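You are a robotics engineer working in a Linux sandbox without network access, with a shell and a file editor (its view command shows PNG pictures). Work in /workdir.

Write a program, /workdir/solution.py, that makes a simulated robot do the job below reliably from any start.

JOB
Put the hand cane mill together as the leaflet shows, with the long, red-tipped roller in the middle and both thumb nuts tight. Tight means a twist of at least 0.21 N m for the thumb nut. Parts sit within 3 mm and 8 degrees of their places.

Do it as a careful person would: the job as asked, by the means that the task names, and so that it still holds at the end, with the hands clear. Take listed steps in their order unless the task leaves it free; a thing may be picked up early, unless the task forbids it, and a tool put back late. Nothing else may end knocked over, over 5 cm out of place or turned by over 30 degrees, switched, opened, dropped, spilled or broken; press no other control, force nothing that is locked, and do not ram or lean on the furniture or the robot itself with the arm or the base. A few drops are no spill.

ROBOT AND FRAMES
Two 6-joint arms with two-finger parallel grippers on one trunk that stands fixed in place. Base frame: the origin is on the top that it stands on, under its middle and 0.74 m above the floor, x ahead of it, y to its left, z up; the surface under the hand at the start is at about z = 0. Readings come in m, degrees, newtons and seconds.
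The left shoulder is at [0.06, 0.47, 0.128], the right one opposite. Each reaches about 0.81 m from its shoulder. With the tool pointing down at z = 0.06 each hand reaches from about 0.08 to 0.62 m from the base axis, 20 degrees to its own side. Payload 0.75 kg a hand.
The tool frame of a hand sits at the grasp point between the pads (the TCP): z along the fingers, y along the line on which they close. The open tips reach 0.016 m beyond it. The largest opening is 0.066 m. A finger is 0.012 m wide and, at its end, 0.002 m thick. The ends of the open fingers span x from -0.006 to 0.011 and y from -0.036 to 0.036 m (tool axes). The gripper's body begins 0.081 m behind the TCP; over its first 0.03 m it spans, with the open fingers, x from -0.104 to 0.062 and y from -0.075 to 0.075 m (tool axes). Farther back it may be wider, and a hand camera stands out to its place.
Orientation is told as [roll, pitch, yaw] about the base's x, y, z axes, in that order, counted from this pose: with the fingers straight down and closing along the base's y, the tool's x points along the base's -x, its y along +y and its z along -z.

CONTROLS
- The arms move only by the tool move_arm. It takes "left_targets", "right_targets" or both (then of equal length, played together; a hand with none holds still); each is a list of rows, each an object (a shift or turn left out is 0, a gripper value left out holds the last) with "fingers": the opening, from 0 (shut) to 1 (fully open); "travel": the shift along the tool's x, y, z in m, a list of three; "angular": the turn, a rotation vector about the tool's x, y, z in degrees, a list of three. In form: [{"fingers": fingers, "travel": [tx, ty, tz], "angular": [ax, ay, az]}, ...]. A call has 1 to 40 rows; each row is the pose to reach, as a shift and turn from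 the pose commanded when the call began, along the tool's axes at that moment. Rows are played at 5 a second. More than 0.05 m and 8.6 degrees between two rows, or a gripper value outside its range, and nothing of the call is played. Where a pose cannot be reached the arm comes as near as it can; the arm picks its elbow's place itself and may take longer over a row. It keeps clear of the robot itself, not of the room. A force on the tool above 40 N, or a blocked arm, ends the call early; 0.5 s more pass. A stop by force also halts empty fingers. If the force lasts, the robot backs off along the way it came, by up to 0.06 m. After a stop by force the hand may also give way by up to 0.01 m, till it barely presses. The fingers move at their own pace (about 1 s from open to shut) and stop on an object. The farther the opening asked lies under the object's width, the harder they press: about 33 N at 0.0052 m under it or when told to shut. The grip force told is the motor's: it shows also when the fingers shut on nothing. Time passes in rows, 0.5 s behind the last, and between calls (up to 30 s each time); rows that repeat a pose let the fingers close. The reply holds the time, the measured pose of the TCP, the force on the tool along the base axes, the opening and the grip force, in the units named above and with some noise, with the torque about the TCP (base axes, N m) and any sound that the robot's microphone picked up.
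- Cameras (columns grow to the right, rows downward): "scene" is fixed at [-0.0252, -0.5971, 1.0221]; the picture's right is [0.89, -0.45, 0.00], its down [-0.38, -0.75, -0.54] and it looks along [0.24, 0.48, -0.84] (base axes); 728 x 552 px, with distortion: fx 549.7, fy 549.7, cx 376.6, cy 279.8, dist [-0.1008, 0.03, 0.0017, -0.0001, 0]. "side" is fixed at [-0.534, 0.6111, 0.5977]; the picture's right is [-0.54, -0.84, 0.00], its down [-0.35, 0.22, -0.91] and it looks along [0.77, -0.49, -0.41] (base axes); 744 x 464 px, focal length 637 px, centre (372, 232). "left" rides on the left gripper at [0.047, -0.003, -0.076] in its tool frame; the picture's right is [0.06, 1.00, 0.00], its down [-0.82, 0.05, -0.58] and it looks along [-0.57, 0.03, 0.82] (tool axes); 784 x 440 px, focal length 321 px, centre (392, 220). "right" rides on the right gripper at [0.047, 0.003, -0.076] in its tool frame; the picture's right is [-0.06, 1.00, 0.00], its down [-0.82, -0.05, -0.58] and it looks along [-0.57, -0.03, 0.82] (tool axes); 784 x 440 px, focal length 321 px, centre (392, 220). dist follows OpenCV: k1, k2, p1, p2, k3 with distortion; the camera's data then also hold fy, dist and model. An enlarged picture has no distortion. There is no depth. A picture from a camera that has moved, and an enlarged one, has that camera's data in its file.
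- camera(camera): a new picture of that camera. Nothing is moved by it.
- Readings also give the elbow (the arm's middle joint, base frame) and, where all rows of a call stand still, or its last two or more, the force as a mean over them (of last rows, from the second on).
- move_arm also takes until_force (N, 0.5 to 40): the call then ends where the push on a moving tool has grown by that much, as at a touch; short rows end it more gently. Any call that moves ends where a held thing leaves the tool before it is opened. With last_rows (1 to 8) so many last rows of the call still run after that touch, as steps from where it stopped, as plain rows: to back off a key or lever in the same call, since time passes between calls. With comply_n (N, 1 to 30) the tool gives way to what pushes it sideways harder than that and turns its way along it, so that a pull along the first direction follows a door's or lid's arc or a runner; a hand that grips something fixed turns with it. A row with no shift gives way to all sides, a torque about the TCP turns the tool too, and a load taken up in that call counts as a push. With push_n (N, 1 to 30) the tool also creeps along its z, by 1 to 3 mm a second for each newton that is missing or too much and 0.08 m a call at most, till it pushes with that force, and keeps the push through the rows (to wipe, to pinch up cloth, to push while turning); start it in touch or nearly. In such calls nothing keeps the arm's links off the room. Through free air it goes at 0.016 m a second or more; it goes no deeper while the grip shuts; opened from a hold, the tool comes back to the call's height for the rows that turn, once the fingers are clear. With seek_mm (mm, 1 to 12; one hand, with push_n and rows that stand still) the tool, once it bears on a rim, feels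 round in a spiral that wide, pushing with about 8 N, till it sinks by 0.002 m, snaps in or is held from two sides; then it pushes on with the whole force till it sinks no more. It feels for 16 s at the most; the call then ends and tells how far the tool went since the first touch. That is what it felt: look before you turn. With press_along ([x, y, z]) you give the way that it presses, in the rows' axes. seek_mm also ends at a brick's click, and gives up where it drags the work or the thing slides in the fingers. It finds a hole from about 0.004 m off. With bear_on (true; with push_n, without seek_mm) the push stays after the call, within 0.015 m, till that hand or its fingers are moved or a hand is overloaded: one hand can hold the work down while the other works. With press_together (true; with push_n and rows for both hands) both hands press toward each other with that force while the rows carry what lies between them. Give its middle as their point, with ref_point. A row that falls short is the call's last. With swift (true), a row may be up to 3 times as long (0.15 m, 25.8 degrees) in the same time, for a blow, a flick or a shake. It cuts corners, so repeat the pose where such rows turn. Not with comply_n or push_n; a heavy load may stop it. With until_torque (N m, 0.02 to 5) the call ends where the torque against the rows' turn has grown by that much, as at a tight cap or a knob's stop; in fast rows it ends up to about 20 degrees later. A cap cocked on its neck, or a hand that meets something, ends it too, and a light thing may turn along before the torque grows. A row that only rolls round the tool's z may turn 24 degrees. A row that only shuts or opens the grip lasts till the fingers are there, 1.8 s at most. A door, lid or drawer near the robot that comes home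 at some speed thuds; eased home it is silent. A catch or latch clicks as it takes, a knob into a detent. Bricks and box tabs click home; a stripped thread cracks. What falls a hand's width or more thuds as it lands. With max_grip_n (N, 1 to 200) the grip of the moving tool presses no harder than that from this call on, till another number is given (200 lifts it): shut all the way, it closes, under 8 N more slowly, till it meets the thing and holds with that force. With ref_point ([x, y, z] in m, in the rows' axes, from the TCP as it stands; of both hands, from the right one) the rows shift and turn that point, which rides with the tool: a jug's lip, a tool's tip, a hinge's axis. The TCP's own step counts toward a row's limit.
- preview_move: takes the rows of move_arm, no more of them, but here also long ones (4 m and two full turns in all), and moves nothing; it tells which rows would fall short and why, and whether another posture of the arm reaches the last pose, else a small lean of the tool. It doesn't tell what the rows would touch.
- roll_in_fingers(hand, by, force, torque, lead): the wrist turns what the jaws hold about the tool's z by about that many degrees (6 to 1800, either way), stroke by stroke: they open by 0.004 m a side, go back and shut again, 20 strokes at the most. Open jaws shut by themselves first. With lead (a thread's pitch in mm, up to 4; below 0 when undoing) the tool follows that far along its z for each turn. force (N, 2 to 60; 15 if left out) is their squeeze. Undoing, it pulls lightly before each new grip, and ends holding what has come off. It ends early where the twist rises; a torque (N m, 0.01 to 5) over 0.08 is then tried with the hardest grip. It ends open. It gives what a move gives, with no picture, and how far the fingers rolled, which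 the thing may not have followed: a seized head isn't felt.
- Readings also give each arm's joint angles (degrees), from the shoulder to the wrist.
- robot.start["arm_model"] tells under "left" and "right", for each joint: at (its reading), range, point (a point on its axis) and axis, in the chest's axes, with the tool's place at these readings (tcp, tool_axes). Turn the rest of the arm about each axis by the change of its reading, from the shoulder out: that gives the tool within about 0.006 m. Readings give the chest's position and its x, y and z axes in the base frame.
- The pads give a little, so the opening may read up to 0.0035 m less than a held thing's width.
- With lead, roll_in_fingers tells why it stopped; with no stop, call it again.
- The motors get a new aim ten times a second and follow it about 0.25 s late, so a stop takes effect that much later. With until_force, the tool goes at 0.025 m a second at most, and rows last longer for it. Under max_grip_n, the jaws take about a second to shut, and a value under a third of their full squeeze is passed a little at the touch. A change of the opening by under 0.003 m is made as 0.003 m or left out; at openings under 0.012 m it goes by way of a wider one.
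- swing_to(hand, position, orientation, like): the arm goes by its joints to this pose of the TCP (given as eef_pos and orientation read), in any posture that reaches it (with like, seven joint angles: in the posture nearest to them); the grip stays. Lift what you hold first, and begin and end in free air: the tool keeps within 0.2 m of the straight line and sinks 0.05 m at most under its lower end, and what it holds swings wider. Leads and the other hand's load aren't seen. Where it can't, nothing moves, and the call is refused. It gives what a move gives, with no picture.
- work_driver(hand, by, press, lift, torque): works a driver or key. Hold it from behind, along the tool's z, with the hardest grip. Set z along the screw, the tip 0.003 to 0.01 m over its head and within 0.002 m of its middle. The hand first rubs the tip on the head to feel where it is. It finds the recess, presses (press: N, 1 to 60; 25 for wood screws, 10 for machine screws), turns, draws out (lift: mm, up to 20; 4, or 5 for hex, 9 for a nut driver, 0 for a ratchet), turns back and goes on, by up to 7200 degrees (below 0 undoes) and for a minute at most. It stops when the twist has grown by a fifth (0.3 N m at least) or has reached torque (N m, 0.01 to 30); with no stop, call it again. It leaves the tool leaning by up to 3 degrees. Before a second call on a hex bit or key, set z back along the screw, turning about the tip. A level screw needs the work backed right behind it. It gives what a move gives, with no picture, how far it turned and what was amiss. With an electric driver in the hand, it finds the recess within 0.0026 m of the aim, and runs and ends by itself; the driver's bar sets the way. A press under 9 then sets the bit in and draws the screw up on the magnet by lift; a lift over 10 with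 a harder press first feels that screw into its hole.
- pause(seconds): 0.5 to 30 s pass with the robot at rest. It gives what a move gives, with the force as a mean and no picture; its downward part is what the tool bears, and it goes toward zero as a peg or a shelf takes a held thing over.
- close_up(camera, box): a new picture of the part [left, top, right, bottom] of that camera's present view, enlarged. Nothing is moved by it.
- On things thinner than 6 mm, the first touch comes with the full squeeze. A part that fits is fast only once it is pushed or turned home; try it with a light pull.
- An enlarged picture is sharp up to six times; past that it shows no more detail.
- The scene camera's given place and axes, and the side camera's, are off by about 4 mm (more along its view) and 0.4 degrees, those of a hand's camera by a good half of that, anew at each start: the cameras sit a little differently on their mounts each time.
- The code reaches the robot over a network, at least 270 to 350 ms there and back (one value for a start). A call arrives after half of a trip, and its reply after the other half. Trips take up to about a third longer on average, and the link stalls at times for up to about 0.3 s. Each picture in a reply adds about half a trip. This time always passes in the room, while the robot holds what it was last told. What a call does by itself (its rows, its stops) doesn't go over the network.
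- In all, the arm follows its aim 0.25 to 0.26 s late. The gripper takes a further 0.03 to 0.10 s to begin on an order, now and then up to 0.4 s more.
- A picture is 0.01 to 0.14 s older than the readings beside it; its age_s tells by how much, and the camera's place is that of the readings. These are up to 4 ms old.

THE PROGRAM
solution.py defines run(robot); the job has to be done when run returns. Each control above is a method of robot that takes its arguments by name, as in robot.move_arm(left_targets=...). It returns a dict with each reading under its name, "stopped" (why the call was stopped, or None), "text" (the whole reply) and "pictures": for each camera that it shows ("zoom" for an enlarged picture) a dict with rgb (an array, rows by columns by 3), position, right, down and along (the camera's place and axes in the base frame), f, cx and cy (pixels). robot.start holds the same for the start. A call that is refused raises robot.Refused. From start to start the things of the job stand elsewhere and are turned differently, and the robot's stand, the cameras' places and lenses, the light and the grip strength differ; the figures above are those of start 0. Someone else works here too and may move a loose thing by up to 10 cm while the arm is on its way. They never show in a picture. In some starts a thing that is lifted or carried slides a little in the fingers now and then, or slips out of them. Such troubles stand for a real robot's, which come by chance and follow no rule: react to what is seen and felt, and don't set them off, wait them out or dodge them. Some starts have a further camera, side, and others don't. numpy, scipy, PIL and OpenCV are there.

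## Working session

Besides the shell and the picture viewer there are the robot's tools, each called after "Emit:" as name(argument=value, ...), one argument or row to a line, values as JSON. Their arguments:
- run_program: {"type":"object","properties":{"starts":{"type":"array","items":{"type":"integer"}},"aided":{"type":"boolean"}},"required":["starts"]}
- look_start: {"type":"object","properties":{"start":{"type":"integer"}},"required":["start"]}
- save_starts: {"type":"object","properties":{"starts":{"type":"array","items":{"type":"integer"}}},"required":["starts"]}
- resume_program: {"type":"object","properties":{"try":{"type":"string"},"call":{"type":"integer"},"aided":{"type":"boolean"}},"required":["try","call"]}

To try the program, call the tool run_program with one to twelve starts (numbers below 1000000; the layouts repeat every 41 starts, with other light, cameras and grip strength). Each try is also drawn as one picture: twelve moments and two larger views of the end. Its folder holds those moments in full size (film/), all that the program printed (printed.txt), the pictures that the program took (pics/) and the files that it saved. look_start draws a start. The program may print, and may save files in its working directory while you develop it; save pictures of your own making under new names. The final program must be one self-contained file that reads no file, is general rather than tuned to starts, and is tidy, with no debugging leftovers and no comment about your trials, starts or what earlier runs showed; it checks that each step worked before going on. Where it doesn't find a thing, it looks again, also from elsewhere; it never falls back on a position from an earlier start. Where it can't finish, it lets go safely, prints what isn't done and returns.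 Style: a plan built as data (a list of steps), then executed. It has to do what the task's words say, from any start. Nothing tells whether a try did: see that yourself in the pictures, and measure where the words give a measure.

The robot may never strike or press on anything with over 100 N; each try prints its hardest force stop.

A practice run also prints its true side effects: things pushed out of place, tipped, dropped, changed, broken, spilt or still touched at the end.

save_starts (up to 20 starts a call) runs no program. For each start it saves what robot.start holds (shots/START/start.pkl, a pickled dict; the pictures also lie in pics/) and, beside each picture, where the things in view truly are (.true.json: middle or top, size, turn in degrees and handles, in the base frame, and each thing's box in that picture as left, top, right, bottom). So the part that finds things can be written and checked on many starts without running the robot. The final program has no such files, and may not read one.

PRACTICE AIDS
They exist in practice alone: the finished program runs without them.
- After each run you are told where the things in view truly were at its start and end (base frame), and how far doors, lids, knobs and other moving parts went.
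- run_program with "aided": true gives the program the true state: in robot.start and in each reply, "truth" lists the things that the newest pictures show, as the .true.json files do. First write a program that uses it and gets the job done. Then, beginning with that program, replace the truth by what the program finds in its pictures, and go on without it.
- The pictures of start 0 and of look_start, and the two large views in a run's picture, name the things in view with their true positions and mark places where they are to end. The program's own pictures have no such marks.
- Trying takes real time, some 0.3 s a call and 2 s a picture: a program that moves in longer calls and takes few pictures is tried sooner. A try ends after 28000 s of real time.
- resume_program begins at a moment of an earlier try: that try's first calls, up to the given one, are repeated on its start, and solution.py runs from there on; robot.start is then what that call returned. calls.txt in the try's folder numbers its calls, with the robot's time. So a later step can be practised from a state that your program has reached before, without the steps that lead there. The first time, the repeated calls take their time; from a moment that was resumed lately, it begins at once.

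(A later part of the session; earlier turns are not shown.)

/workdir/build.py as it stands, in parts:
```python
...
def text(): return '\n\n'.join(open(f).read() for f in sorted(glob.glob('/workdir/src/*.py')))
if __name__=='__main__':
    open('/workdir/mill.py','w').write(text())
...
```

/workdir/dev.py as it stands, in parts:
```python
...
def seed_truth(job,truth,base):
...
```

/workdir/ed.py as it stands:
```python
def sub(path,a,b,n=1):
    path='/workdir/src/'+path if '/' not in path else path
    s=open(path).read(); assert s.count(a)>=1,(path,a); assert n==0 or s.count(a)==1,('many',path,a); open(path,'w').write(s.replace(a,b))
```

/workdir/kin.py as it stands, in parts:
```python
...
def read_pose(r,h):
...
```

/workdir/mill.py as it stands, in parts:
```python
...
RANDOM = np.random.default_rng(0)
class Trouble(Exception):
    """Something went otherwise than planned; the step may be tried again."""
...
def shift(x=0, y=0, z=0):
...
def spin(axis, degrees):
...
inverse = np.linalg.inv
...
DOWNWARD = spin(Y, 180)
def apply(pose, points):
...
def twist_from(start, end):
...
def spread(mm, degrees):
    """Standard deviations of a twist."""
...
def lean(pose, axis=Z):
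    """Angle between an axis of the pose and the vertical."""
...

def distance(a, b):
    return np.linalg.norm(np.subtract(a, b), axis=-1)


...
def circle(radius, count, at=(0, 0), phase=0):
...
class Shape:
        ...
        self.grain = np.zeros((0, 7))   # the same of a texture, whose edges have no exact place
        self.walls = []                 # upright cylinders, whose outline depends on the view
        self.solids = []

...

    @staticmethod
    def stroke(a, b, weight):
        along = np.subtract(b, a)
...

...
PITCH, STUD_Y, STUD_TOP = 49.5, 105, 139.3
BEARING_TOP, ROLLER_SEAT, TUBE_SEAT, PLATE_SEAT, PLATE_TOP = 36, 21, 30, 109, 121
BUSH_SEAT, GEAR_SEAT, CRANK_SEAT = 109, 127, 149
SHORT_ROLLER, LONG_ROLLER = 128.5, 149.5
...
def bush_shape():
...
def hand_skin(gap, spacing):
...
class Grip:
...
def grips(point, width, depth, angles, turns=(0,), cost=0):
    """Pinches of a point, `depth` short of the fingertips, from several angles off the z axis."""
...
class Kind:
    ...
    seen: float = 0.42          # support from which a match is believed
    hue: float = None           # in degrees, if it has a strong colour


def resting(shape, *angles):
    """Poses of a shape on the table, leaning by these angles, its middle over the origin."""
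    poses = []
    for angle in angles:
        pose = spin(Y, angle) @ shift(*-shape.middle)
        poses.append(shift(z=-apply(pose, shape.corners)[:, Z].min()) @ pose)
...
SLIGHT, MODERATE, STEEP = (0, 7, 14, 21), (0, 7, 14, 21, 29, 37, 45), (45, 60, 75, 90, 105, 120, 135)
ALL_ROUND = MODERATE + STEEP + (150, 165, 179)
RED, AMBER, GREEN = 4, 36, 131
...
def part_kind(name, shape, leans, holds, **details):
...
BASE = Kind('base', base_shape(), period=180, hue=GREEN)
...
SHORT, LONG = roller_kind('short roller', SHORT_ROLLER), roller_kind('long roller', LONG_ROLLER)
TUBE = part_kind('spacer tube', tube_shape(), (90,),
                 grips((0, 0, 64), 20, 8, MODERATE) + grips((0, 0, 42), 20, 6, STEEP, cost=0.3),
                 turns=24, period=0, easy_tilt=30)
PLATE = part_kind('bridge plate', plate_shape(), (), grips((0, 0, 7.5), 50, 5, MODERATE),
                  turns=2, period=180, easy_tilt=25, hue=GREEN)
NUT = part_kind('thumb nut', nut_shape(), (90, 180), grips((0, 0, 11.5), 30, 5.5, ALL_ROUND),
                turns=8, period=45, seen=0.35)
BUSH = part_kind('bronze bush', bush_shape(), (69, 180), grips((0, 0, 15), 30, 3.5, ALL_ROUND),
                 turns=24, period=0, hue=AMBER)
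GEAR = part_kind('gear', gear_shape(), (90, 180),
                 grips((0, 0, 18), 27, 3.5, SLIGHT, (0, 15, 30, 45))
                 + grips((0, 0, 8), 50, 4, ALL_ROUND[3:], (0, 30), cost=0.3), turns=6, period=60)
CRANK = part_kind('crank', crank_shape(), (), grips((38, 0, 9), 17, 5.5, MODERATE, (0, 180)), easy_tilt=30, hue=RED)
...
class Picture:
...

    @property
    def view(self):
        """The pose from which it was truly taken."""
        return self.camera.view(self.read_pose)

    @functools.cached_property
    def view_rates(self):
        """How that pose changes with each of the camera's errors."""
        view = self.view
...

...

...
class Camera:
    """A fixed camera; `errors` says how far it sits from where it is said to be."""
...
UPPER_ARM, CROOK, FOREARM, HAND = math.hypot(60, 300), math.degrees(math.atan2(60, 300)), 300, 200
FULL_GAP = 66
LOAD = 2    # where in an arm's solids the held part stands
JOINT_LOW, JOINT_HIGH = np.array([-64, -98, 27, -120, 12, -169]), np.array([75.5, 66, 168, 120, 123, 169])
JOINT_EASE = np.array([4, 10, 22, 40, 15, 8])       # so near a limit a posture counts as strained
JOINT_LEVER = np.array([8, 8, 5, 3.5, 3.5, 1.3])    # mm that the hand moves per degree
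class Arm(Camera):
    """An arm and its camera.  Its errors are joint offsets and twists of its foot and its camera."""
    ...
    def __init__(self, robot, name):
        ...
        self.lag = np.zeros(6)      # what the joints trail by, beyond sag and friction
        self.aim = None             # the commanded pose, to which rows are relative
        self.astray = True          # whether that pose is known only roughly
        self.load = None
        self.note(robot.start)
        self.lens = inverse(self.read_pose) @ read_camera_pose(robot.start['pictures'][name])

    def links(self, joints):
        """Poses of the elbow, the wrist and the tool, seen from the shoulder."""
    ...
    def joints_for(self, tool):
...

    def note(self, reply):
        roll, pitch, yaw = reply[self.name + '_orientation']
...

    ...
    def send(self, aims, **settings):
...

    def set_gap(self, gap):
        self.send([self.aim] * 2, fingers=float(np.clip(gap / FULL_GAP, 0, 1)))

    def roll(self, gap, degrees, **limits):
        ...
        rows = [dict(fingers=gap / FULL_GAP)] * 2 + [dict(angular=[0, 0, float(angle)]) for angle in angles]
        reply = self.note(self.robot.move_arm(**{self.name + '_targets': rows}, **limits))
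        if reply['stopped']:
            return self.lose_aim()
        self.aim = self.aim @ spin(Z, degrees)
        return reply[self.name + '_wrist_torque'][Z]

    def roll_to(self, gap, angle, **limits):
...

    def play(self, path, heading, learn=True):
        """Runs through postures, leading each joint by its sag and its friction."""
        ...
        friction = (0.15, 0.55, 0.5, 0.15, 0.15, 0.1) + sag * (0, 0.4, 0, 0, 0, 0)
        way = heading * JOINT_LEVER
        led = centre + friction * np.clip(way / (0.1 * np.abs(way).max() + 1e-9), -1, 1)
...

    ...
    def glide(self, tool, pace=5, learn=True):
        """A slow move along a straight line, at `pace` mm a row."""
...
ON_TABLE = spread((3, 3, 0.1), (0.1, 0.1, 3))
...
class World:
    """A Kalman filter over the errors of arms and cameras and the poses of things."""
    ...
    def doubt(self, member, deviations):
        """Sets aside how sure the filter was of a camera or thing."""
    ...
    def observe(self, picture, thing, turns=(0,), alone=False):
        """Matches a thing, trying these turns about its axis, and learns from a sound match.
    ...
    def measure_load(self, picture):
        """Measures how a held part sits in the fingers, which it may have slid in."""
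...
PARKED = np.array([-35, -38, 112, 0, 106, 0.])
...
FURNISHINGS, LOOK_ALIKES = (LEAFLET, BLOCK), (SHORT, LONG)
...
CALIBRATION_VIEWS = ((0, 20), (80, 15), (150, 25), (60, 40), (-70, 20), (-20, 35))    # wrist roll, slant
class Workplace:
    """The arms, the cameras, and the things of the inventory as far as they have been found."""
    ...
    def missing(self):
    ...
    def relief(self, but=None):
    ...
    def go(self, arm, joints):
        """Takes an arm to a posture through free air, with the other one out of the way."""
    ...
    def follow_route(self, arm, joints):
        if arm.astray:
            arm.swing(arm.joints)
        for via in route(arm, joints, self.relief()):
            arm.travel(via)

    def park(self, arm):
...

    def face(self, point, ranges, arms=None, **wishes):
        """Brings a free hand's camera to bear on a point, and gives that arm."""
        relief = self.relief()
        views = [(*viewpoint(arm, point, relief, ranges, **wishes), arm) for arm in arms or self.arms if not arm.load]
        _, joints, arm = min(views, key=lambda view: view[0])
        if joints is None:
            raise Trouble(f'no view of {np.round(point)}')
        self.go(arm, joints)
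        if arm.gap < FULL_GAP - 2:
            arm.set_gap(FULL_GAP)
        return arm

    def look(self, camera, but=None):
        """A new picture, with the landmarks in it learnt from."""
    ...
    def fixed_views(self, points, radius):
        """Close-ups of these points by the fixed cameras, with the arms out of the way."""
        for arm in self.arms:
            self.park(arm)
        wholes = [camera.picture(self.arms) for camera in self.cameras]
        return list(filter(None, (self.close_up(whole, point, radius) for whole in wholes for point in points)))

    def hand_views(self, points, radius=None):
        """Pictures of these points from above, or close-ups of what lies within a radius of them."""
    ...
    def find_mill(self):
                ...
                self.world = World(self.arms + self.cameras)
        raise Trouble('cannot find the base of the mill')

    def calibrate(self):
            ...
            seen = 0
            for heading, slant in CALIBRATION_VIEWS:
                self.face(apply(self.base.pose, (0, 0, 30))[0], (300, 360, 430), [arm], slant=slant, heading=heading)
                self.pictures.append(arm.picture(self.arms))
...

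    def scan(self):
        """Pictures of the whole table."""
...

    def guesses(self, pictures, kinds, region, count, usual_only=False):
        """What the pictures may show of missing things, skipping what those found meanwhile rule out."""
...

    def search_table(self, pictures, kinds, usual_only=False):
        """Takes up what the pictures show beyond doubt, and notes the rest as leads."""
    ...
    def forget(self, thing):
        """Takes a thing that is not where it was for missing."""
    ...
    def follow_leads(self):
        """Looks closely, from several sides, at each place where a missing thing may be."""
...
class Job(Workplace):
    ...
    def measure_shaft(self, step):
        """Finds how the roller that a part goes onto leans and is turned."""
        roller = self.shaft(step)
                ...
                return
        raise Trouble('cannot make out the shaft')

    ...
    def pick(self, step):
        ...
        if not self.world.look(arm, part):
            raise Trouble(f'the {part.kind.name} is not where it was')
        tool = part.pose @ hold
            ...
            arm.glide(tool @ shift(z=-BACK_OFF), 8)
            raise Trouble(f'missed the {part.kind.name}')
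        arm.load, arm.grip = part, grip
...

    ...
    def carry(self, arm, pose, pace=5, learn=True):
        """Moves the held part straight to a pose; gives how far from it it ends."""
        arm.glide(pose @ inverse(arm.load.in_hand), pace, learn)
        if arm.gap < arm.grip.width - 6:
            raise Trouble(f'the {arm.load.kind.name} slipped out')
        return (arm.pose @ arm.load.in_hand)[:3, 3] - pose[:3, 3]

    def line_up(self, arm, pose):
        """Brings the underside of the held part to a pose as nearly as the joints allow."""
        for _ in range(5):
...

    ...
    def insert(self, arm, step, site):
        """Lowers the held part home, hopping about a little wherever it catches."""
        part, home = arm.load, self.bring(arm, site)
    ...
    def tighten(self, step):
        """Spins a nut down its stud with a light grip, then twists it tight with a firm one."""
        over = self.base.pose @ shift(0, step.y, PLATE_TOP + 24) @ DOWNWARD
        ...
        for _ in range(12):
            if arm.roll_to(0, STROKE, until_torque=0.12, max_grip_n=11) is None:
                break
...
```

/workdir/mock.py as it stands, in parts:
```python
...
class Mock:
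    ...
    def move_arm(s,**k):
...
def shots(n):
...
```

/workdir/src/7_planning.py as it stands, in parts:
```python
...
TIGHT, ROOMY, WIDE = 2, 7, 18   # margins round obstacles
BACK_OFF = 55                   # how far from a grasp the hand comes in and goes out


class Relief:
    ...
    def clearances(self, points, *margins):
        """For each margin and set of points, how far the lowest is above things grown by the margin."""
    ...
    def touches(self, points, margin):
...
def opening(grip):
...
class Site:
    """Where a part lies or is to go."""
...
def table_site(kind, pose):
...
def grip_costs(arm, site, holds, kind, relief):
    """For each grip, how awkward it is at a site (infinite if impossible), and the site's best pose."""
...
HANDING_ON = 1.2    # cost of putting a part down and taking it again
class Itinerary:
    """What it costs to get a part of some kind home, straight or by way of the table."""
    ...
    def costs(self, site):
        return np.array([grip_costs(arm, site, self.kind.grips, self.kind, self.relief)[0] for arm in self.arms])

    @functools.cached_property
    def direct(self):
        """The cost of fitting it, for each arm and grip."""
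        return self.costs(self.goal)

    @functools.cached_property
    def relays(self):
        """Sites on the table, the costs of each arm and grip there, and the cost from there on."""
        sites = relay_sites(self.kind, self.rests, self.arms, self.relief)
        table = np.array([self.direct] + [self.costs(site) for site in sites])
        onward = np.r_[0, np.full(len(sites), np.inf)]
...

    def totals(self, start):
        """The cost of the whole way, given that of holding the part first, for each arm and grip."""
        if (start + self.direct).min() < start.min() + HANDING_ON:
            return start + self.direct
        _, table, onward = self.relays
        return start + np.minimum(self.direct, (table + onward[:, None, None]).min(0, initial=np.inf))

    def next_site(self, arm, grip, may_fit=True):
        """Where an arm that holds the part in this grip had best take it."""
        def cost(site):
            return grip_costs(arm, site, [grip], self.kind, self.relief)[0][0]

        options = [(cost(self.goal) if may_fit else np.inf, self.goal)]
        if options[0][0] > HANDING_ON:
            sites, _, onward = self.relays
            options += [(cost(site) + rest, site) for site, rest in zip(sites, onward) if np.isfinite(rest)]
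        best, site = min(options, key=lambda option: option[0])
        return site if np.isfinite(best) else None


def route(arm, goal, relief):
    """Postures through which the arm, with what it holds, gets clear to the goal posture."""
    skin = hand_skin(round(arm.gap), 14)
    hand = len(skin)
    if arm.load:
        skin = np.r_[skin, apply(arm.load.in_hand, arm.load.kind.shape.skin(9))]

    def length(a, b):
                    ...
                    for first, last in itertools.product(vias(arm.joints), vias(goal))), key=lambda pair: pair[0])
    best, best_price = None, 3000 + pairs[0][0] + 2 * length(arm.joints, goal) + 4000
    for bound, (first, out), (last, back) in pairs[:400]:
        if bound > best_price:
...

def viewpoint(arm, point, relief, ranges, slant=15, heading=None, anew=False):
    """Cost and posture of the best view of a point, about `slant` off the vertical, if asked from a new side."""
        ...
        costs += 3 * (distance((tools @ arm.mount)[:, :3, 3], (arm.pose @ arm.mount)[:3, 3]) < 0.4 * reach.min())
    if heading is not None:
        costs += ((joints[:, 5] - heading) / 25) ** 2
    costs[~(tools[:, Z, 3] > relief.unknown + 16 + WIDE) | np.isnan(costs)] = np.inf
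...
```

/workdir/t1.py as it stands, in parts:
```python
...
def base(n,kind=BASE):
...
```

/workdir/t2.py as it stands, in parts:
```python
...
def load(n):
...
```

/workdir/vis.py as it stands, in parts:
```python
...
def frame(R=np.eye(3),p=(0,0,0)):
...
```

```bash
cd /workdir && python3 - <<'EOF'
from ed import sub
sub('1_frames.py','''def distance(a, b):
    return np.linalg.norm(np.subtract(a, b), axis=-1)
''','''def heading(pose):
    return math.degrees(math.atan2(pose[Y, X], pose[X, X]))


def distance(a, b):
    return np.linalg.norm(np.subtract(a, b), axis=-1)


def nearest(poses, pose):
    """The one of these poses that is turned most like a given one."""
    return poses[(poses[:, :3, :3] * pose[:3, :3]).sum((1, 2)).argmax()]


def alike(a, b, mm, degrees):
    twist = twist_from(a, b)
    return np.linalg.norm(twist[:3]) < mm and np.degrees(np.linalg.norm(twist[3:])) < degrees
''')
sub('2_shapes.py','''    hue: float = None           # in degrees, if it has a strong colour
''','''    hue: float = None           # in degrees, if it has a strong colour
    play: float = np.inf        # how far it may slide in the fingers and still be fitted

    @property
    def yaws(self):
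        """The turns to try in a close look, where a distant one cannot tell them apart."""
        return np.arange(0, self.period, 12) if 0 < self.period <= 60 else (0,)
''')
sub('2_shapes.py',"turns=2, period=180, easy_tilt=25, hue=GREEN)","turns=2, period=180, easy_tilt=25, hue=GREEN, play=8)")
sub('2_shapes.py',"BUSH = part_kind('bronze bush', bush_shape(), (69, 180), grips((0, 0, 15), 30, 3.5, ALL_ROUND),",
"BUSH = part_kind('bronze bush', bush_shape(), (69, 180),\n                 grips((0, 0, 15), 30, 3.5, MODERATE + STEEP) + grips((0, 0, 4), 20, 3, (120, 128, 135)),")
sub('4_arms.py','''        self.load = None
''','''        self.load = None            # the part that it holds
        self.shut = False
''')
sub('4_arms.py','''    @staticmethod
    def strain(joints):''','''    @property
    def skin(self):
        """Points on the hand and then on what it holds, in the tool's frame."""
        held = [apply(self.load.in_hand, self.load.kind.shape.skin(9))] if self.load else []
        return np.concatenate([hand_skin(round(self.gap), 14), *held])

    @staticmethod
    def strain(joints):''')
sub('4_arms.py','''    def note(self, reply):''','''    def reaches(self, tool):
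        return np.isfinite(self.strain(self.joints_for(tool)))

    def note(self, reply):''')
sub('4_arms.py','''    def set_gap(self, gap):
''','''    def set_gap(self, gap):
        self.shut = gap == 0
''')
sub('4_arms.py','''        reply = self.note(self.robot.move_arm(**{self.name + '_targets': rows}, **limits))
''','''        self.shut = gap == 0
        reply = self.note(self.robot.move_arm(**{self.name + '_targets': rows}, **limits))
''')
sub('4_arms.py',"        return reply[self.name + '_wrist_torque'][Z]","        return -self.read_pose[:3, Z] @ reply[self.name + '_wrist_torque']")
sub('4_arms.py','''    def play(self, path, heading, learn=True):''','''    def play(self, path, change, learn=True):''')
sub('4_arms.py','''        way = heading * JOINT_LEVER''','''        way = change * JOINT_LEVER''')
s=open('src/4_arms.py').read()
s+='''
    def back_off(self):
        """Draws the hand back from where it has let go, as far as it can."""
        tool = self.pose
        ways = np.array([tool @ shift(z=-BACK_OFF), shift(z=40) @ tool, tool @ shift(z=-25), shift(z=12) @ tool])
        if self.reaches(ways).any():
            self.glide(ways[self.reaches(ways).argmax()], 7)
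'''
s=s.replace("FULL_GAP = 66\n","FULL_GAP = 66\nBACK_OFF = 55   # how far from a grasp the hand comes in and goes out\n").replace("LOAD = 2    #","LOAD = 2        #")
open('src/4_arms.py','w').write(s)
sub('7_planning.py',"BACK_OFF = 55                   # how far from a grasp the hand comes in and goes out\n","")
sub('7_planning.py','''    skin = hand_skin(round(arm.gap), 14)
    hand = len(skin)
    if arm.load:
        skin = np.r_[skin, apply(arm.load.in_hand, arm.load.kind.shape.skin(9))]
''','''    skin, hand = arm.skin, len(hand_skin(round(arm.gap), 14))
''')
sub('7_planning.py','''    best, best_price = None, 3000 + pairs[0][0] + 2 * length(arm.joints, goal) + 4000
''','''    hemmed_in = relief.touches(apply(arm.pose, skin), TIGHT)
    best, best_price = None, np.inf if hemmed_in else 7000 + pairs[0][0] + 2 * length(arm.joints, goal)
''')
sub('7_planning.py','''    def next_site(self, arm, grip, may_fit=True):
        """Where an arm that holds the part in this grip had best take it."""
        def cost(site):
            return grip_costs(arm, site, [grip], self.kind, self.relief)[0][0]

        options = [(cost(self.goal) if may_fit else np.inf, self.goal)]
        if options[0][0] > HANDING_ON:
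            sites, _, onward = self.relays
            options += [(cost(site) + rest, site) for site, rest in zip(sites, onward) if np.isfinite(rest)]
        best, site = min(options, key=lambda option: option[0])
        return site if np.isfinite(best) else None
''','''    def next_stop(self, arm, grip, wanted):
        """The site to which a part in this grip had best go, the one wanted or a relay, and its pose there."""
        def option(site, onward=0):
            costs, poses = grip_costs(arm, site, [grip], self.kind, self.relief)
            return costs[0] + onward, site, poses[0]

        options = [option(wanted)] if wanted else []
        if not options or options[0][0] > HANDING_ON:
            sites, _, onward = self.relays
            options += map(option, sites, np.minimum(onward, 99))
        cost, site, pose = min(options, key=lambda option: option[0], default=(np.inf, None, None))
        if cost == np.inf:
            raise Trouble(f'nowhere to put the {self.kind.name}')
        return site, pose
''')
sub('7_planning.py',"slant=15, heading=None, anew=False):","slant=15, roll=None, anew=False):")
sub('7_planning.py','''    if heading is not None:
        costs += ((joints[:, 5] - heading) / 25) ** 2''','''    if roll is not None:
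        costs += ((joints[:, 5] - roll) / 25) ** 2''')
sub('8_workplace.py',"for heading, slant in CALIBRATION_VIEWS","for roll, slant in CALIBRATION_VIEWS")
sub('8_workplace.py',"slant=slant, heading=heading)","slant=slant, roll=roll)")
sub('8_workplace.py','''        if arm.astray:
            arm.swing(arm.joints)
        for via in route(arm, joints, self.relief()):
''','''        relief = self.relief()
        depth = -relief.clearances(apply(arm.pose, arm.skin), TIGHT)[0]
        clear = shift(z=min(depth + 8, 100)) @ arm.pose
        if depth > 0 and arm.reaches(clear):
            arm.glide(clear, 4, learn=False)
        if arm.astray:
            arm.swing(arm.joints)
        for via in route(arm, joints, relief):
''')
sub('8_workplace.py','''    def guesses(self''','''    def loose(self, kind):
        """The parts of a kind that are still to be fitted, after looking for those that have gone astray."""
        def parts():
            return [thing for thing in self.world.things if thing.kind.grips and not thing.fitted]

        for part in parts():
            if part.misses > 1:
                self.forget(part)
        self.follow_leads()
        if not any(part.kind is kind for part in parts()):
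            self.search_table(self.scan(), self.missing())
            self.follow_leads()
        return [part for part in parts() if part.kind is kind]

    def guesses(self''')
sub('4_arms.py','''        self.aim = None             # the commanded pose, to which rows are relative
        self.astray = True          # whether that pose is known only roughly
''','')
sub('4_arms.py','''        self.note(robot.start)
''','''        self.note(robot.start)
        self.aim = self.read_pose   # the commanded pose, to which rows are relative
        self.astray = True          # whether that pose is known only roughly
''')
EOF
cat > src/9_job.py <<'EOF'
# ---------------------------------------------------------------- the job

@dataclass(frozen=True)
class Place:
    """Where a part goes in the mill."""
    name: str
    kind: Kind
    y: float                # along the mill
    seat: float             # height of the part's underside when it is home
    entry: float            # and when it first has to be lined up
    way: tuple = ((0, 0, 24), (0, 0, 4))    # how it comes there, as offsets from the entry
    on_shaft: bool = False
    slack: float = 4        # it may be let go so far above its seat, where the fingertips land


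@dataclass
class Hold:
    """How a part was taken up."""
    arm: Arm
    grip: Grip
    origin: Site            # where it lay, if that was on the bare table
    itinerary: Itinerary
    tries: int = 0          # at fitting it in this grip
    seen: bool = True       # whether the last look showed it in the hand

    @property
    def present_grip(self):
        return Grip(inverse(self.arm.load.in_hand), self.grip.width, 0)

    @property
    def fit_for_use(self):
        slide = distance(*(apply(grip.pose, (0, 0, 11))[0] for grip in (self.grip, self.present_grip)))
        return self.seen and self.tries < 2 and slide < self.arm.load.kind.play


ATTEMPTS = 7
EMPTY = 5                   # fingers that shut to less than this hold nothing
HOPS = np.r_[[(0, 0)], circle(1.2, 4), [(0, 0)], circle(2.2, 6, phase=45), circle(3.2, 8)]
NUT_THREAD = 7.5            # how far a nut has to be screwed down from where it comes to rest
STROKE = 155                # the wrist rolls so far either way
TIGHT_ENOUGH, TWIST_WANTED = 0.26, 0.33     # N m


class Job(Workplace):
    def __init__(self, robot, plan):
        parts = [step.place.kind for step in plan if step.action is Job.fit]
        super().__init__(robot, Counter([BASE, *FURNISHINGS, *parts]))
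        self.robot = robot
        self.fitted = {}        # the part in each place that is filled
        self.hold = None
        self.failures = 0       # in the present step

    def attempt(self, step):
        """Carries a step out, trying again after trouble; tells whether it worked."""
        for self.failures in range(ATTEMPTS):
            try:
                if self.failures:
                    self.recover()
                step.action(self, *filter(None, [step.place]))
                return True
            except (Trouble, self.robot.Refused) as trouble:
                print(f'Trying to {step.title}: {trouble}')
        return False

    def recover(self):
        """Finds out what the hands still hold, and frees those that hold nothing."""
        reply = self.robot.pause(seconds=1)
        for arm in self.arms:
            arm.note(reply)
            if arm.load and arm.gap < EMPTY:
                self.forget(self.release(arm))
            if arm.shut and not arm.load:
                arm.set_gap(arm.gap + 14)

    def give_up(self):
        """Puts down what is held and takes the hands away."""
        with contextlib.suppress(Trouble, self.robot.Refused):
            self.recover()
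            if self.hold:
                self.put_down(self.bring(self.hold.origin)[1])
        with contextlib.suppress(Trouble, self.robot.Refused):
            self.clear_hands()

    # ------------------------------------------------------------ where parts go

    def seat(self, place, above=0):
        return self.base.pose @ shift(0, place.y, place.seat + above)

    def shaft(self, place):
        return next(part for other, part in self.fitted.items() if other.kind in LOOK_ALIKES and other.y == place.y)

    def goal(self, place):
        turns = np.arange(place.kind.turns) * 360 / place.kind.turns
        if place.kind in (GEAR, CRANK):
            turns = heading(inverse(self.base.pose) @ self.shaft(place).pose) + 60 * np.arange(6)
        if place.kind is CRANK:
            turns = turns[np.argsort(np.sin(np.radians(turns)))[:1]]
        if place.kind is PLATE:
            turns += 90
        way = [self.base.pose[:3, :3] @ offset + (0, 0, place.entry - place.seat) for offset in place.way]
        return Site(self.seat(place) @ spin(Z, turns), (*way, (0, 0, place.slack - 3)), 47)

    def measure_shaft(self, place):
        """Finds how the roller that a part goes onto leans and is turned."""
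        roller, top = self.shaft(place), self.seat(place, place.entry - place.seat - 8)[:3, 3]
        for slant in (18, 28, 10):
            picture = self.look(self.face(top, (125, 160, 200), slant=slant, anew=slant != 18), but=roller)
            self.world.doubt(roller, spread((0.2, 0.2, 0.3), (1, 1, 5)))
            if self.world.observe(picture, roller, roller.kind.yaws).sound:
                return
        raise Trouble('cannot make out the shaft')

    # ------------------------------------------------------------ taking up and putting down

    def choose(self, place):
        """The part, arm and grip with which a place is most easily filled; after failures, less surely so."""
        parts, goal, options = self.loose(place.kind), self.goal(place), []
        itinerary = Itinerary(place.kind, goal, self.arms, self.relief(), all(part.upright for part in parts))
        for part, arm in itertools.product(parts, self.arms):
            holds = part.kind.grips
            costs, poses = grip_costs(arm, table_site(part.kind, part.pose), holds, part.kind, itinerary.relief)
            in_the_way = distance(part.pose[:2, 3], goal.poses[0, :2, 3]) < 30
            costs = itinerary.totals(arm, costs) + RANDOM.uniform(0, 0.4 * self.failures, len(holds)) - 9 * in_the_way
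            options.append((costs.min(), part, arm, holds[costs.argmin()], poses[costs.argmin()]))
        cost, *choice = min(options, key=lambda option: option[0], default=[np.inf])
        if cost == np.inf:
            raise Trouble(f"cannot {'get at' if parts else 'find'} a {place.kind.name}")
        return *choice, itinerary

    def spot(self, arm, part):
        """Looks whether a part just before the hand is where it is believed to be."""
        picture = self.look(arm, but=part)
        self.world.doubt(part, ON_TABLE)
        seen = self.world.observe(picture, part, part.kind.yaws).sound
        if not seen:
            self.forget(part)
        return seen

    def pick(self, place):
        """Takes up a part for a place, after a last look at it."""
        for _ in range(3):
            part, arm, grip, planned, itinerary = self.choose(place)
            self.go(arm, arm.joints_for(planned @ grip.pose @ shift(z=-BACK_OFF)))
            arm.set_gap(opening(grip))
            if not self.spot(arm, part):
                raise Trouble(f'the {part.kind.name} is not where it was')
            origin = table_site(part.kind, part.pose)
            if alike(pose := nearest(origin.poses, planned), planned, 7, 10):
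                break
        else:
            raise Trouble(f'cannot line the hand up with the {part.kind.name}')
        tool = pose @ grip.pose
        for short, pace in ((22, 8), (5, 5), (0, 3)):
            arm.glide(tool @ shift(z=-short), pace)
        in_hand = shift(y=-(inverse(arm.pose) @ tool)[Y, 3]) @ inverse(arm.pose) @ part.pose
        arm.set_gap(0)
        if abs(arm.gap - grip.width) > 5:
            arm.set_gap(opening(grip))
            arm.back_off()
            raise Trouble(f'missed the {part.kind.name}')
        on_table = apply(pose, part.kind.shape.corners)[:, Z].min() < 3
        self.hold = Hold(arm, Grip(inverse(part.pose) @ tool, grip.width, 0), origin if on_table else None, itinerary)
        arm.load, part.in_hand, part.clarity = part, in_hand, 0
        self.check_load()
        arm.glide(shift(*origin.way[0]) @ tool, 5)
        self.check_load()

    def check_load(self):
        arm = self.hold.arm
        if arm.gap < EMPTY:
            raise Trouble(f'the {arm.load.kind.name} slipped out')
        self.hold.seen = self.world.measure_load(arm.picture(self.arms))

    def bring(self, wanted):
        """Carries the held part to the start of a site's way, or a relay's; gives the site and the pose to end in."""
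        arm, part = self.hold.arm, self.hold.arm.load
        for _ in range(4):
            before = part.in_hand
            site, pose = self.hold.itinerary.next_stop(arm, self.hold.present_grip, wanted)
            self.go(arm, arm.joints_for(shift(*site.way[0]) @ pose @ inverse(before)))
            self.check_load()
            if alike(inverse(before), inverse(part.in_hand), 5, 5):
                return site, pose
        raise Trouble(f'the {part.kind.name} keeps shifting in the fingers')

    def carry(self, pose, pace=5, learn=True):
        """Moves the held part straight to a pose; gives how far from it it ends."""
        arm = self.hold.arm
        arm.glide(pose @ inverse(arm.load.in_hand), pace, learn)
        if arm.gap < EMPTY:
            raise Trouble(f'the {arm.load.kind.name} slipped out')
        return (arm.pose @ arm.load.in_hand)[:3, 3] - pose[:3, 3]

    def line_up(self, pose):
        """Brings the underside of the held part to a pose as nearly as the joints allow."""
        arm = self.hold.arm
        for _ in range(5):
            askew, tool = arm.pose @ arm.load.in_hand, pose @ inverse(arm.load.in_hand)
            swing = (askew[:3, 3] - arm.pose[:3, 3]) - (pose[:3, 3] - tool[:3, 3])
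            swing *= np.linalg.norm(swing) < 1.5
            miss = self.carry(shift(*-swing) @ pose, 3) - swing
            if np.linalg.norm(miss[:2]) < 0.55 and abs(miss[Z]) < 1.5:
                break

    def release(self, arm):
        part = arm.load
        part.pose = arm.pose @ part.in_hand
        arm.load = part.in_hand = self.hold = None
        return part

    def let_go(self):
        arm, gap = self.hold.arm, opening(self.hold.grip)
        part = self.release(arm)
        arm.set_gap(gap)
        arm.back_off()
        return arm, part

    def put_down(self, pose):
        self.carry(shift(z=12) @ pose)
        self.line_up(shift(z=4) @ pose)
        self.carry(shift(z=-2) @ pose, 1.5, learn=False)
        arm, part = self.let_go()
        part.pose = pose
        self.spot(arm, part)

    # ------------------------------------------------------------ fitting

    def fit(self, place):
        """Gets a part to its place, handing it on by way of the table where needed, and puts it in."""
        if place.on_shaft and not self.hold:
            self.measure_shaft(place)
        for _ in range(8):
            if not self.hold:
                self.pick(place)
            goal = self.goal(place)
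            site, pose = self.bring(goal if self.hold.fit_for_use else self.hold.origin)
            if site is not goal:
                self.put_down(pose)
            elif self.hold.fit_for_use:
                break
        else:
            raise Trouble(f'cannot get a {place.kind.name} to the mill')
        self.hold.tries += 1
        self.insert(place, pose)
        if place.kind is CRANK:
            self.carry(self.seat(place, 1) @ spin(Z, -90), learn=False)
        arm, part = self.let_go()
        if place.on_shaft:
            self.press(arm, place)
        self.confirm(arm, part, self.seat(place))
        part.fitted, self.fitted[place] = True, part

    def insert(self, place, pose):
        """Lowers the held part home, hopping about a little wherever it catches."""
        top, aside = place.entry - place.seat, np.zeros(3)
        for offset in self.goal(place).way[1:-2]:
            self.carry(shift(*offset) @ pose)
        if len(place.way) > 2:
            self.check_load()
        home = nearest(self.goal(place).poses, pose)
        if place.on_shaft:
            aside[:2] = (apply(self.shaft(place).pose, (0, 0, place.entry - ROLLER_SEAT))[0] - home[:3, 3])[:2]

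        def level(height, offset):
            return shift(*offset, height) @ shift(*aside * np.clip(height / top, 0, 1)) @ home

        def lower(height, offset, turn=0):
            aim = max(height - 11, -4)
            return aim + self.carry(level(aim, offset) @ spin(Z, turn), 2.5, learn=False)[Z]

        height = top + 4
        for offset in HOPS:
            self.line_up(level(height, offset))
            wiggles = [9, -9, 0] * (place.kind in (GEAR, CRANK))
            while True:
                reached = lower(height, offset)
                while reached > max(height - 2, place.slack) and wiggles:
                    reached = lower(height, offset, turn := wiggles.pop(0))
                    if reached <= height - 2:
                        home = home @ spin(Z, turn)
                if reached < 1.5 or reached > height - 2:
                    break
                height = reached
            if reached < place.slack:
                return
            height = reached + 4
        raise Trouble(f'the {place.kind.name} will not go home')

    def press(self, arm, place):
        """Pushes a part down its shaft with the fingertips."""
        corners, tool = place.kind.shape.corners, arm.pose
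        top = self.seat(place, corners[distance(corners[:, :2], 0) < 20, Z].max())[:3, 3]
        tool[:3, 3] = top - 16 * tool[:3, Z] + (0, 0, 6.5 * abs(tool[Z, X]))
        if arm.reaches(shift(z=(12, -7)) @ tool).all():
            arm.glide(shift(z=12) @ tool, 4)
            arm.set_gap(19)
            arm.glide(shift(z=-7) @ tool, 2.5, learn=False)
            arm.glide(shift(z=12) @ tool, 4)
            arm.set_gap(44)
            arm.back_off()

    def confirm(self, arm, part, seat, turns=(0,)):
        """Looks whether a part sits on its seat, from other sides if the first look does not show that."""
        expected, seen = shift(*seat[:3, 3]) @ spin(Z, heading(part.pose)), None
        for slant in (None, 25, 12):
            part.pose = expected
            if slant:
                arm = self.face(part.middle, np.array((130, 180, 240)) + part.kind.shape.radius, slant=slant, anew=True)
            picture = self.look(arm, but=part)
            self.world.doubt(part, spread((0.7, 0.7, 2.5), (1.5, 1.5, 4)))
            if self.world.observe(picture, part, turns).sound:
                seen = part.pose
                if distance(seen[:3, 3], seat[:3, 3]) < 3.3 and lean(seen) < 5:
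                    return
        if seen is not None:
            part.pose = seen
        elif not part.fitted:
            self.forget(part)
        raise Trouble(f'the {part.kind.name} does not sit as it should')

    def tighten(self, place):
        """Spins a nut down its stud with a light grip, then twists it tight with a firm one."""
        nut, seat = self.fitted[place], self.seat(place, -NUT_THREAD)
        tools = seat @ shift(z=24) @ DOWNWARD @ spin(Z, np.arange(0, 360, 15))
        postures = [(arm, arm.joints_for(tools @ shift(z=-30))) for arm in self.arms]
        arm, joints = min(postures, key=lambda pair: pair[0].strain(pair[1]).min())
        start = np.argmin(np.abs(arm.side * joints[:, 5] + STROKE))
        if not arm.reaches(tools[start]):
            raise Trouble('cannot reach the nut from above')
        self.go(arm, joints[start])
        arm.set_gap(44)
        for _ in range(2):
            arm.glide(tools[start], 4)
        for _ in range(12):
            if arm.roll_to(0, STROKE, until_torque=0.12, max_grip_n=11) is None:
                break
            arm.roll_to(44, -STROKE)
        arm.roll_to(44, -70)
        friction, twist = arm.roll(44, 10) or 0, 0
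        for _ in range(10):
            twist = max(twist, (arm.roll(0, 2.5, max_grip_n=200) or 0) - max(friction, 0))
            if twist > TWIST_WANTED:
                break
        arm.set_gap(44)
        arm.back_off()
        if twist < TIGHT_ENOUGH:
            raise Trouble(f'the nut took only {twist:.2f} N m')
        self.confirm(arm, nut, seat, nut.kind.yaws)

    def look_over(self):
        """Checks that the parts on top of the mill are all still there."""
        parts = {part: place.name for place, part in self.fitted.items() if place.seat > PLATE_TOP}
        for picture in self.hand_views([apply(self.base.pose, (0, y, PLATE_TOP))[0] for y in (40, -40, 0)], 120):
            parts = {part: name for part, name in parts.items() if not self.world.observe(picture, part).sound}
            if not parts:
                return
        raise Trouble(f"cannot see the {', '.join(parts.values())} in place")


@dataclass(frozen=True)
class Step:
    title: str
    action: callable
    place: Place = None


SHAFTS = (('middle', 0, LONG, LONG_ROLLER), ('left', PITCH, SHORT, SHORT_ROLLER), ('right', -PITCH, SHORT, SHORT_ROLLER))
STUDS = (('left', STUD_Y), ('right', -STUD_Y))
ROLLERS = [Place(f'{side} roller', kind, y, ROLLER_SEAT, BEARING_TOP, ((-48, y / 10, 22), (0, y / 16, 8), (0, 0, 4)))
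           for side, y, kind, _ in SHAFTS]
TUBES = [Place(f'{side} spacer tube', TUBE, y, TUBE_SEAT, STUD_TOP) for side, y in STUDS]
BRIDGE = Place('bridge plate', PLATE, 0, PLATE_SEAT, STUD_TOP, ((0, 0, 52), (0, 0, 36), (0, 0, 4)))
NUTS = [Place(f'{side} thumb nut', NUT, y, PLATE_TOP + NUT_THREAD, STUD_TOP) for side, y in STUDS]
BUSHES = [Place(f'{side} bush', BUSH, y, BUSH_SEAT, ROLLER_SEAT + length, on_shaft=True, slack=7)
          for side, y, _, length in SHAFTS]
GEARS = [Place(f'{side} gear', GEAR, y, GEAR_SEAT, ROLLER_SEAT + length, on_shaft=True) for side, y, _, length in SHAFTS]
HANDLE = Place('crank', CRANK, 0, CRANK_SEAT, ROLLER_SEAT + LONG_ROLLER, on_shaft=True)

PLAN = [
    Step('find the base', Job.find_mill),
    Step('find the parts', Job.survey),
    *(Step(f'fit the {place.name}', Job.fit, place) for place in (*ROLLERS, *TUBES, BRIDGE)),
    *(Step(f'{action.__name__} the {place.name}', action, place) for place in NUTS for action in (Job.fit, Job.tighten)),
    *(Step(f'fit the {place.name}', Job.fit, place) for place in (*BUSHES, *GEARS, HANDLE)),
    Step('look the mill over', Job.look_over),
    Step('take the hands away', Job.clear_hands),
]


def run(robot):
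    job = Job(robot, PLAN)
    for index, step in enumerate(PLAN):
        if not job.attempt(step):
            job.give_up()
            print('Not done:', '; '.join(left.title for left in PLAN[index:]))
            return
    print('The mill is together.')
EOF
python3 - <<'EOF'
from ed import sub
sub('8_workplace.py','''    def face(self''','''    def clear_hands(self):
        for arm in self.arms:
            self.park(arm)

    def face(self''')
sub('8_workplace.py','''        for arm in self.arms:
            self.park(arm)
        wholes''','''        self.clear_hands()
        wholes''')
sub('8_workplace.py','''        for arm in self.arms:
            self.park(arm)
        fixed''','''        self.clear_hands()
        fixed''')
sub('7_planning.py','''    def totals(self, start):
        """The cost of the whole way, given that of holding the part first, for each arm and grip."""
        if (start + self.direct).min() < start.min() + HANDING_ON:
            return start + self.direct
        _, table, onward = self.relays
        return start + np.minimum(self.direct, (table + onward[:, None, None]).min(0, initial=np.inf))
''','''    def totals(self, start, relayed):
        """The cost of the whole way, given that of holding the part first, for each arm and grip."""
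        if not relayed:
            return start + self.direct
        _, table, onward = self.relays
        return start + np.minimum(self.direct, (table + onward[:, None, None]).min(0, initial=np.inf))
''')
s=open('src/9_job.py').read()
i=s.index('    def choose'); j=s.index('    def spot')
s=s[:i]+'''    def choose(self, place):
        """The part, arm and grip with which a place is most easily filled; after failures, less surely so."""
        kind, parts, goal = place.kind, self.loose(place.kind), self.goal(place)
        if not parts:
            raise Trouble(f'cannot find a {kind.name}')
        parts = [part for part in parts if distance(part.pose[:2, 3], goal.poses[0, :2, 3]) < 30] or parts
        itinerary = Itinerary(kind, goal, self.arms, self.relief(), all(part.upright for part in parts))
        costs, poses = zip(*(itinerary.costs(table_site(kind, part.pose)) for part in parts))
        totals = itinerary.totals(np.array(costs) + RANDOM.uniform(0, 0.4 * self.failures, np.shape(costs)))
        if totals.min() == np.inf:
            raise Trouble(f'cannot get at a {kind.name}')
        part, arm, grip = np.unravel_index(totals.argmin(), totals.shape)
        return parts[part], self.arms[arm], kind.grips[grip], poses[part][arm, grip], itinerary

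'''+s[j:]
open('src/9_job.py','w').write(s)
sub('7_planning.py','''    def totals(self, start, relayed):
        """The cost of the whole way, given that of holding the part first, for each arm and grip."""
        if not relayed:
''','''    def totals(self, start):
        """The cost of the whole way, given that of holding the part first, for each arm and grip."""
        if (start + self.direct).min() < start.min() + HANDING_ON:
''')
sub('7_planning.py','''        return np.array([grip_costs(arm, site, self.kind.grips, self.kind, self.relief)[0] for arm in self.arms])
''','''        """For each arm and grip, the cost of holding the part at a site, and its best pose there."""
        costs, poses = zip(*(grip_costs(arm, site, self.kind.grips, self.kind, self.relief) for arm in self.arms))
        return np.array(costs), np.array(poses)
''')
sub('7_planning.py',"        return self.costs(self.goal)\n","        return self.costs(self.goal)[0]\n")
sub('7_planning.py',"[self.costs(site) for site in sites]","[self.costs(site)[0] for site in sites]")
EOF
cat > dry.py <<'EOF'
import sys,time
from mock import *
import mill as m
B={}
for ks,b in (((0,1,3,8,17,19,23),(300,-50)),((2,9),(300,150)),((4,10,18,21,25),(300,-150)),((5,7,11,14,24,27),(300,50)),((6,15,28,29),(300,0)),((12,26),(250,0)),((13,),(200,-50)),((16,),(200,-150)),((20,),(250,-50)),((22,),(250,-100))):
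    for k in ks: B[k]=b
class R: support=.7; sound=True
m.World.observe=lambda *a,**k:R; m.World.learn=lambda *a,**k:None; m.World.measure_load=lambda *a:True
m.Camera.picture=lambda *a:None; m.Workplace.close_up=lambda *a:None
LOG=[]
_c=Job.choose
def choose(s,p):
    r=_c(s,p); s.robot.width=r[2].width; LOG.append(f"{r[1].name[0]}{180-lean(r[2].pose):.0f}"); return r
Job.choose=choose
Mock.pause=lambda s,seconds:s.reply()
def roll(s,gap,deg,**k):
    s.send([s.aim@spin(Z,a) for a in np.linspace(0,deg,int(abs(deg)/8)+2)[1:]][:20]) if abs(deg)<20 else None
    return None if 'until_torque' in k else .5 if gap==0 else 0
Arm.roll=roll
def dry(n,verbose=False,mirror=False):
    st,th=shots(n); rb=Mock(st); job=Job(rb,PLAN); rb.width=20
    m.print=lambda *a,**k:LOG.append('['+str(a[0])[10:]+']')
    seed_truth(job,th,B[n]); t0=time.time(); out=[]; m.ATTEMPTS=2
    job.inventory=Counter(t.kind for t in job.world.things)
    for a in job.arms: a.swing(PARKED)
    for step in PLAN[2:]:
        LOG.clear(); ok=job.attempt(step); out.append('>'.join(LOG))
        if not ok: out.append('FAILED'); break
    print(n,B[n],len(th),' '.join(filter(None,out)),'t',round(rb.t),'calls',rb.calls,'cpu',round(time.time()-t0),flush=True)
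    return job
if __name__=='__main__':
    for n in sys.argv[1:]: dry(int(n))
EOF
python3 build.py; (python3 dry.py 0 1 2 > tmp/a.txt 2>&1 &  python3 dry.py 3 5 6 > tmp/b.txt 2>&1; wait); cat tmp/a.txt tmp/b.txt
```

```text
0 (300, -50) 16 r0 l0 l21 l0 l7>r7 r0 r14 r0 l14 l14 l14>r0 r0 r7 r14 r0 t 1146 calls 402 cpu 13
1 (300, -50) 16 l14 l0 l45>r7 l0 l0>r0 [fit the bridge plate: cannot get at a bridge plate]>[fit the bridge plate: cannot get at a bridge plate] FAILED t 412 calls 143 cpu 7
2 (300, 150) 16 l45 l0 l0 l0 l0 l0 l0 r29 l0 l0 l75>l37 l0 l14 l14 r0>l7 t 1114 calls 398 cpu 18
3 (300, -50) 16 l14 l0 l21 l0 l0>r7 r0 r14 r0 r7 l7 r21 r0 r7 r14 r0 t 1079 calls 383 cpu 11
5 (300, 50) 16 l0 l0 l0 l0 l7>r7 r14 r7>l7 r21 l0 l0 l0 r14 r7>l7 l21 r14 t 1204 calls 422 cpu 14
6 (300, 0) 16 l45 l0 l45>r0 l0 l0>r7 r7 l0 r0 l7 l14 [fit the right bush: cannot get at a bronze bush]>[fit the right bush: cannot get at a bronze bush] FAILED t 816 calls 281 cpu 14
```

```bash
cd /workdir && (python3 dry.py 4 7 8 9 10 11 12 13 14 15 16 17 > tmp/a.txt 2>&1 &  python3 dry.py 18 19 20 21 22 23 24 25 26 27 28 29 > tmp/b.txt 2>&1; wait); cat tmp/a.txt tmp/b.txt | cut -c1-260
```

```text
4 (300, -150) 16 r21 l21 l21>r7 r14 r21 r0 r0 r21 r0 l0>r0 l0>r0 r0 r0 r0 r0 t 1170 calls 416 cpu 13
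7 (300, 50) 16 l75>l45 l0 l0 l0 l0>r0 l7 r7>l7 r0 l0 l0 l7 l14 l14 r7 r14 t 1240 calls 428 cpu 17
8 (300, -50) 16 l14 l0 l21 l0 l0>r7 r0 r14 r0 l14 l14 r21 r0 r7 r14 r0 t 1095 calls 383 cpu 13
9 (300, 150) 16 l0 l45 l120>r45 l0 l0 l0 l7 r14 l0 l0 l14 l0 r0>l0 r7>l0 r0>l7 t 1279 calls 442 cpu 21
10 (300, -150) 16 l0>r7 l21 l14>r7 r14 l0>r0 r0 r0 r0 r0 l7>r0 l14>r0 r0 r0 r0 r0 t 1302 calls 457 cpu 15
11 (300, 50) 16 l0 l0 l0 l0 l0>r0 l7 r0>l0 r0 l0 l0 l0 r14 l14 r14 r14 t 1186 calls 410 cpu 14
12 (250, 0) 16 l0 l0 l7 l0 l0>r0 r0 r0>l0 r29 l0 l0 l7 r0 r7 r29 r0>r0 t 1157 calls 412 cpu 15
13 (200, -50) 16 l14 l14 l45>r7 l0 l0>r0 r0 l7 r0 l7 l0 l7>r0 r0 r0 [fit the right gear: cannot get at a gear]>[fit the right gear: cannot get at a gear] FAILED t 1068 calls 371 cpu 14
14 (300, 50) 16 l0 l0 l0 l0 l7>r7 l14 l7 r0 l0 l0 l7 r14 r7>l7 [fit the right gear: cannot get at a gear]>[fit the right gear: cannot get at a gear] FAILED t 1005 calls 352 cpu 14
15 (300, 0) 16 l45 l0 l14 l0 l7>r0 r7 r0>l0 r7 l7 l0 l14 r7 r14 r7 r0 t 1147 calls 404 cpu 15
16 (200, -150) 16 r7 l21 l0>r7 r7 r14 r0 r0 r0 r7 l0>r0 l0>r0 r0 r14 [fit the right gear: cannot get at a gear]>[fit the right gear: cannot get at a gear] FAILED t 1031 calls 370 cpu 14
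17 (300, -50) 16 l14 l0 l21 l0 l0>r0 r0 r14 r0 r7 l7 l0>r0 r0 l7 r0 r0 t 1159 calls 404 cpu 12
18 (300, -150) 16 l0>r7 l21 l45>r7 r14 l0>r0 r0 r0 r0 r14 l0>r0 l14>r0 r0 r0 r7 [fit the crank: cannot get at a crank]>[fit the crank: cannot get at a crank] FAILED t 1248 calls 437 cpu 18
19 (300, -50) 16 l14 l0 l21 l0 l0>r7 r0 r14 r0 r7 l7 l0>r0 r0 r7 r0 r0 t 1152 calls 403 cpu 14
20 (250, -50) 16 l7 l0 l14 l0 l0>r0 r0 r7 r0 l14 l0 l21 r0 r0 r21 r0 t 1094 calls 382 cpu 12
Traceback (most recent call last):
  File "/workdir/dry.py", line 32, in <module>
    for n in sys.argv[1:]: dry(int(n))
                           ~~~^^^^^^^^
  File "/workdir/dry.py", line 27, in dry
    LOG.clear(); ok=job.attempt(step); out.append('>'.join(LOG))
                    ~~~~~~~~~~~^^^^^^
  File "/workdir/mill.py", line 1698, in attempt
    step.action(self, *filter(None, [step.place]))
    ~~~~~~~~~~~^^^^^^^^^^^^^^^^^^^^^^^^^^^^^^^^^^^
  File "/workdir/mill.py", line 1872, in fit
    self.pick(place)
    ~~~~~~~~~^^^^^^^
  File "/workdir/mill.py", line 1780, in pick
    part, arm, grip, planned, itinerary = self.choose(place)
                                          ~~~~~~~~~~~^^^^^^^
  File "/workdir/dry.py", line 13, in choose
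    r=_c(s,p); s.robot.width=r[2].width; LOG.append(f"{r[1].name[0]}{180-lean(r[2].pose):.0f}"); return r
  File "/workdir/mill.py", line 1756, in choose
    kind, parts, goal = place.kind, self.loose(place.kind), self.goal(place)
                                    ~~~~~~~~~~^^^^^^^^^^^^
  File "/workdir/mill.py", line 1591, in loose
    self.search_table(self.scan(), self.missing())
    ~~~~~~~~~~~~~~~~~^^^^^^^^^^^^^^^^^^^^^^^^^^^^^
  File "/workdir/mill.py", line 1609, in search_table
    for margin, guess in self.guesses(pictures, kinds, TABLE, 5, usual_only):
                         ~~~~~~~~~~~~^^^^^^^^^^^^^^^^^^^^^^^^^^^^^^^^^^^^^^^
  File "/workdir/mill.py", line 1603, in guesses
    for support, guess in candidates(self.world, pictures, rasters, count):
                          ~~~~~~~~~~^^^^^^^^^^^^^^^^^^^^^^^^^^^^^^^^^^^^^^
  File "/workdir/mill.py", line 1178, in candidates
    blockers = world.blockers(picture)
  File "/workdir/mill.py", line 1012, in blockers
    back = inverse(picture.view)
                   ^^^^^^^^^^^^
AttributeError: 'NoneType' object has no attribute 'view'
```

```bash
cd /workdir && python3 - <<'EOF'
s=open('dry.py').read()
s=s.replace("    seed_truth(job,th,B[n]);","    if n==21: th=th+[dict(name='thumb nut',centre=[.2,-.45,.009],yaw=0,tilt=0)]\n    seed_truth(job,th,B[n]);")
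s=s.replace("if not ok: out.append('FAILED'); break","""if not ok:
            out.append('FAILED'); k=step.place.kind; P=job.loose(k); it=Itinerary(k,job.goal(step.place),job.arms,job.relief(),all(p.upright for p in P))
            for p in P: c=it.costs(table_site(k,p.pose))[0]; out.append(f"\\n   at {p.pose[:3,3]} {heading(p.pose):.0f} start {c.min(1)} direct {it.direct.min(1)} relays {len(it.relays[0])} {np.isfinite(it.relays[2]).sum()}")
            break""")
open('dry.py','w').write(s)
EOF
(python3 dry.py 1 6 13 14 16 18 > tmp/a.txt 2>&1 &  python3 dry.py 21 22 23 24 25 26 27 28 29 > tmp/b.txt 2>&1; wait); grep -v FAILED tmp/a.txt; cat tmp/b.txt | cut -c1-200
```

```text
   at [399. -41.   0.] -89 start [inf inf] direct [0.56 0.01] relays 48 48 t 412 calls 143 cpu 8
   at [192.  446.   16.6] 114 start [5.06  inf] direct [0.56 0.  ] relays 68 68 t 816 calls 281 cpu 15
   at [ 87. -72.   0.] -90 start [inf inf] direct [1.16 0.  ] relays 8 8 t 1065 calls 370 cpu 16
   at [ 591. -146.    0.] 148 start [inf inf] direct [0.12 0.12] relays 8 8 t 1006 calls 352 cpu 13
   at [ 29. -93.   0.] 113 start [inf inf] direct [inf  0.] relays 8 8 t 1031 calls 370 cpu 14
   at [ 563.21 -347.13    0.  ] -49 start [inf inf] direct [inf  0.] relays 60 60 t 1251 calls 438 cpu 20
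21 (300, -150) 17 l90>l45 l21 l14>r0 r14 r21 r0 r0 r0 r7 r7 l0>r0 r0 r0 r0 r0 t 1143 calls 414 cpu 16
22 (250, -100) 16 r14 l7 l7>r7 l7 l0>r0 r0 r0 r0 l0>r0 l7 l37 r0 r0 r7 r0 t 1268 calls 430 cpu 14
23 (300, -50) 16 l21 l0 l21 l0 l0>r0 r0 l7 r0 r7 l7 l21>r7 r0 r7 r0 r0 t 1150 calls 404 cpu 12
24 (300, 50) 16 l0 l0 l45>l0 l0 l0>r0 r14 l14 r21 l0 l0 l0 l7 r7>l7 r7 r7 t 1168 calls 411 cpu 15
25 (300, -150) 16 r45 l21 l7>r7 r14 r21 r0 r0 r0 l0>r0 l7>r0 r21 r0 r0 r0 r7 t 1189 calls 422 cpu 15
26 (250, 0) 16 l0 l0 l45>r0 l0 l0>r0 r0 r7>l0 [fit the right thumb nut: cannot get at a thumb nut]>[fit the right thumb nut: cannot get at a thumb nut] FAILED 
   at [ 13. -90.   0.] 98 start [inf inf] direct [1.19 0.  ] relays 8 7 t 581 calls 205 cpu 9
27 (300, 50) 16 l0 l0 l7 l0 l7>r7 l21 r0>l7 r21 l0 l0 l0 r14 r0>l7 r21 r7 t 1233 calls 424 cpu 15
28 (300, 0) 16 l7 l0 l14 l0 l0>r7 l7 r7>l7 r0 l7 l0 l14 r7 r14 r0 r0 t 1167 calls 406 cpu 13
29 (300, 0) 16 l7 l0 l14 l0 l0>r7 r7 r7>l7 r21 l7 l0 l14 r7 r14 r21 r0 t 1133 calls 401 cpu 12
```

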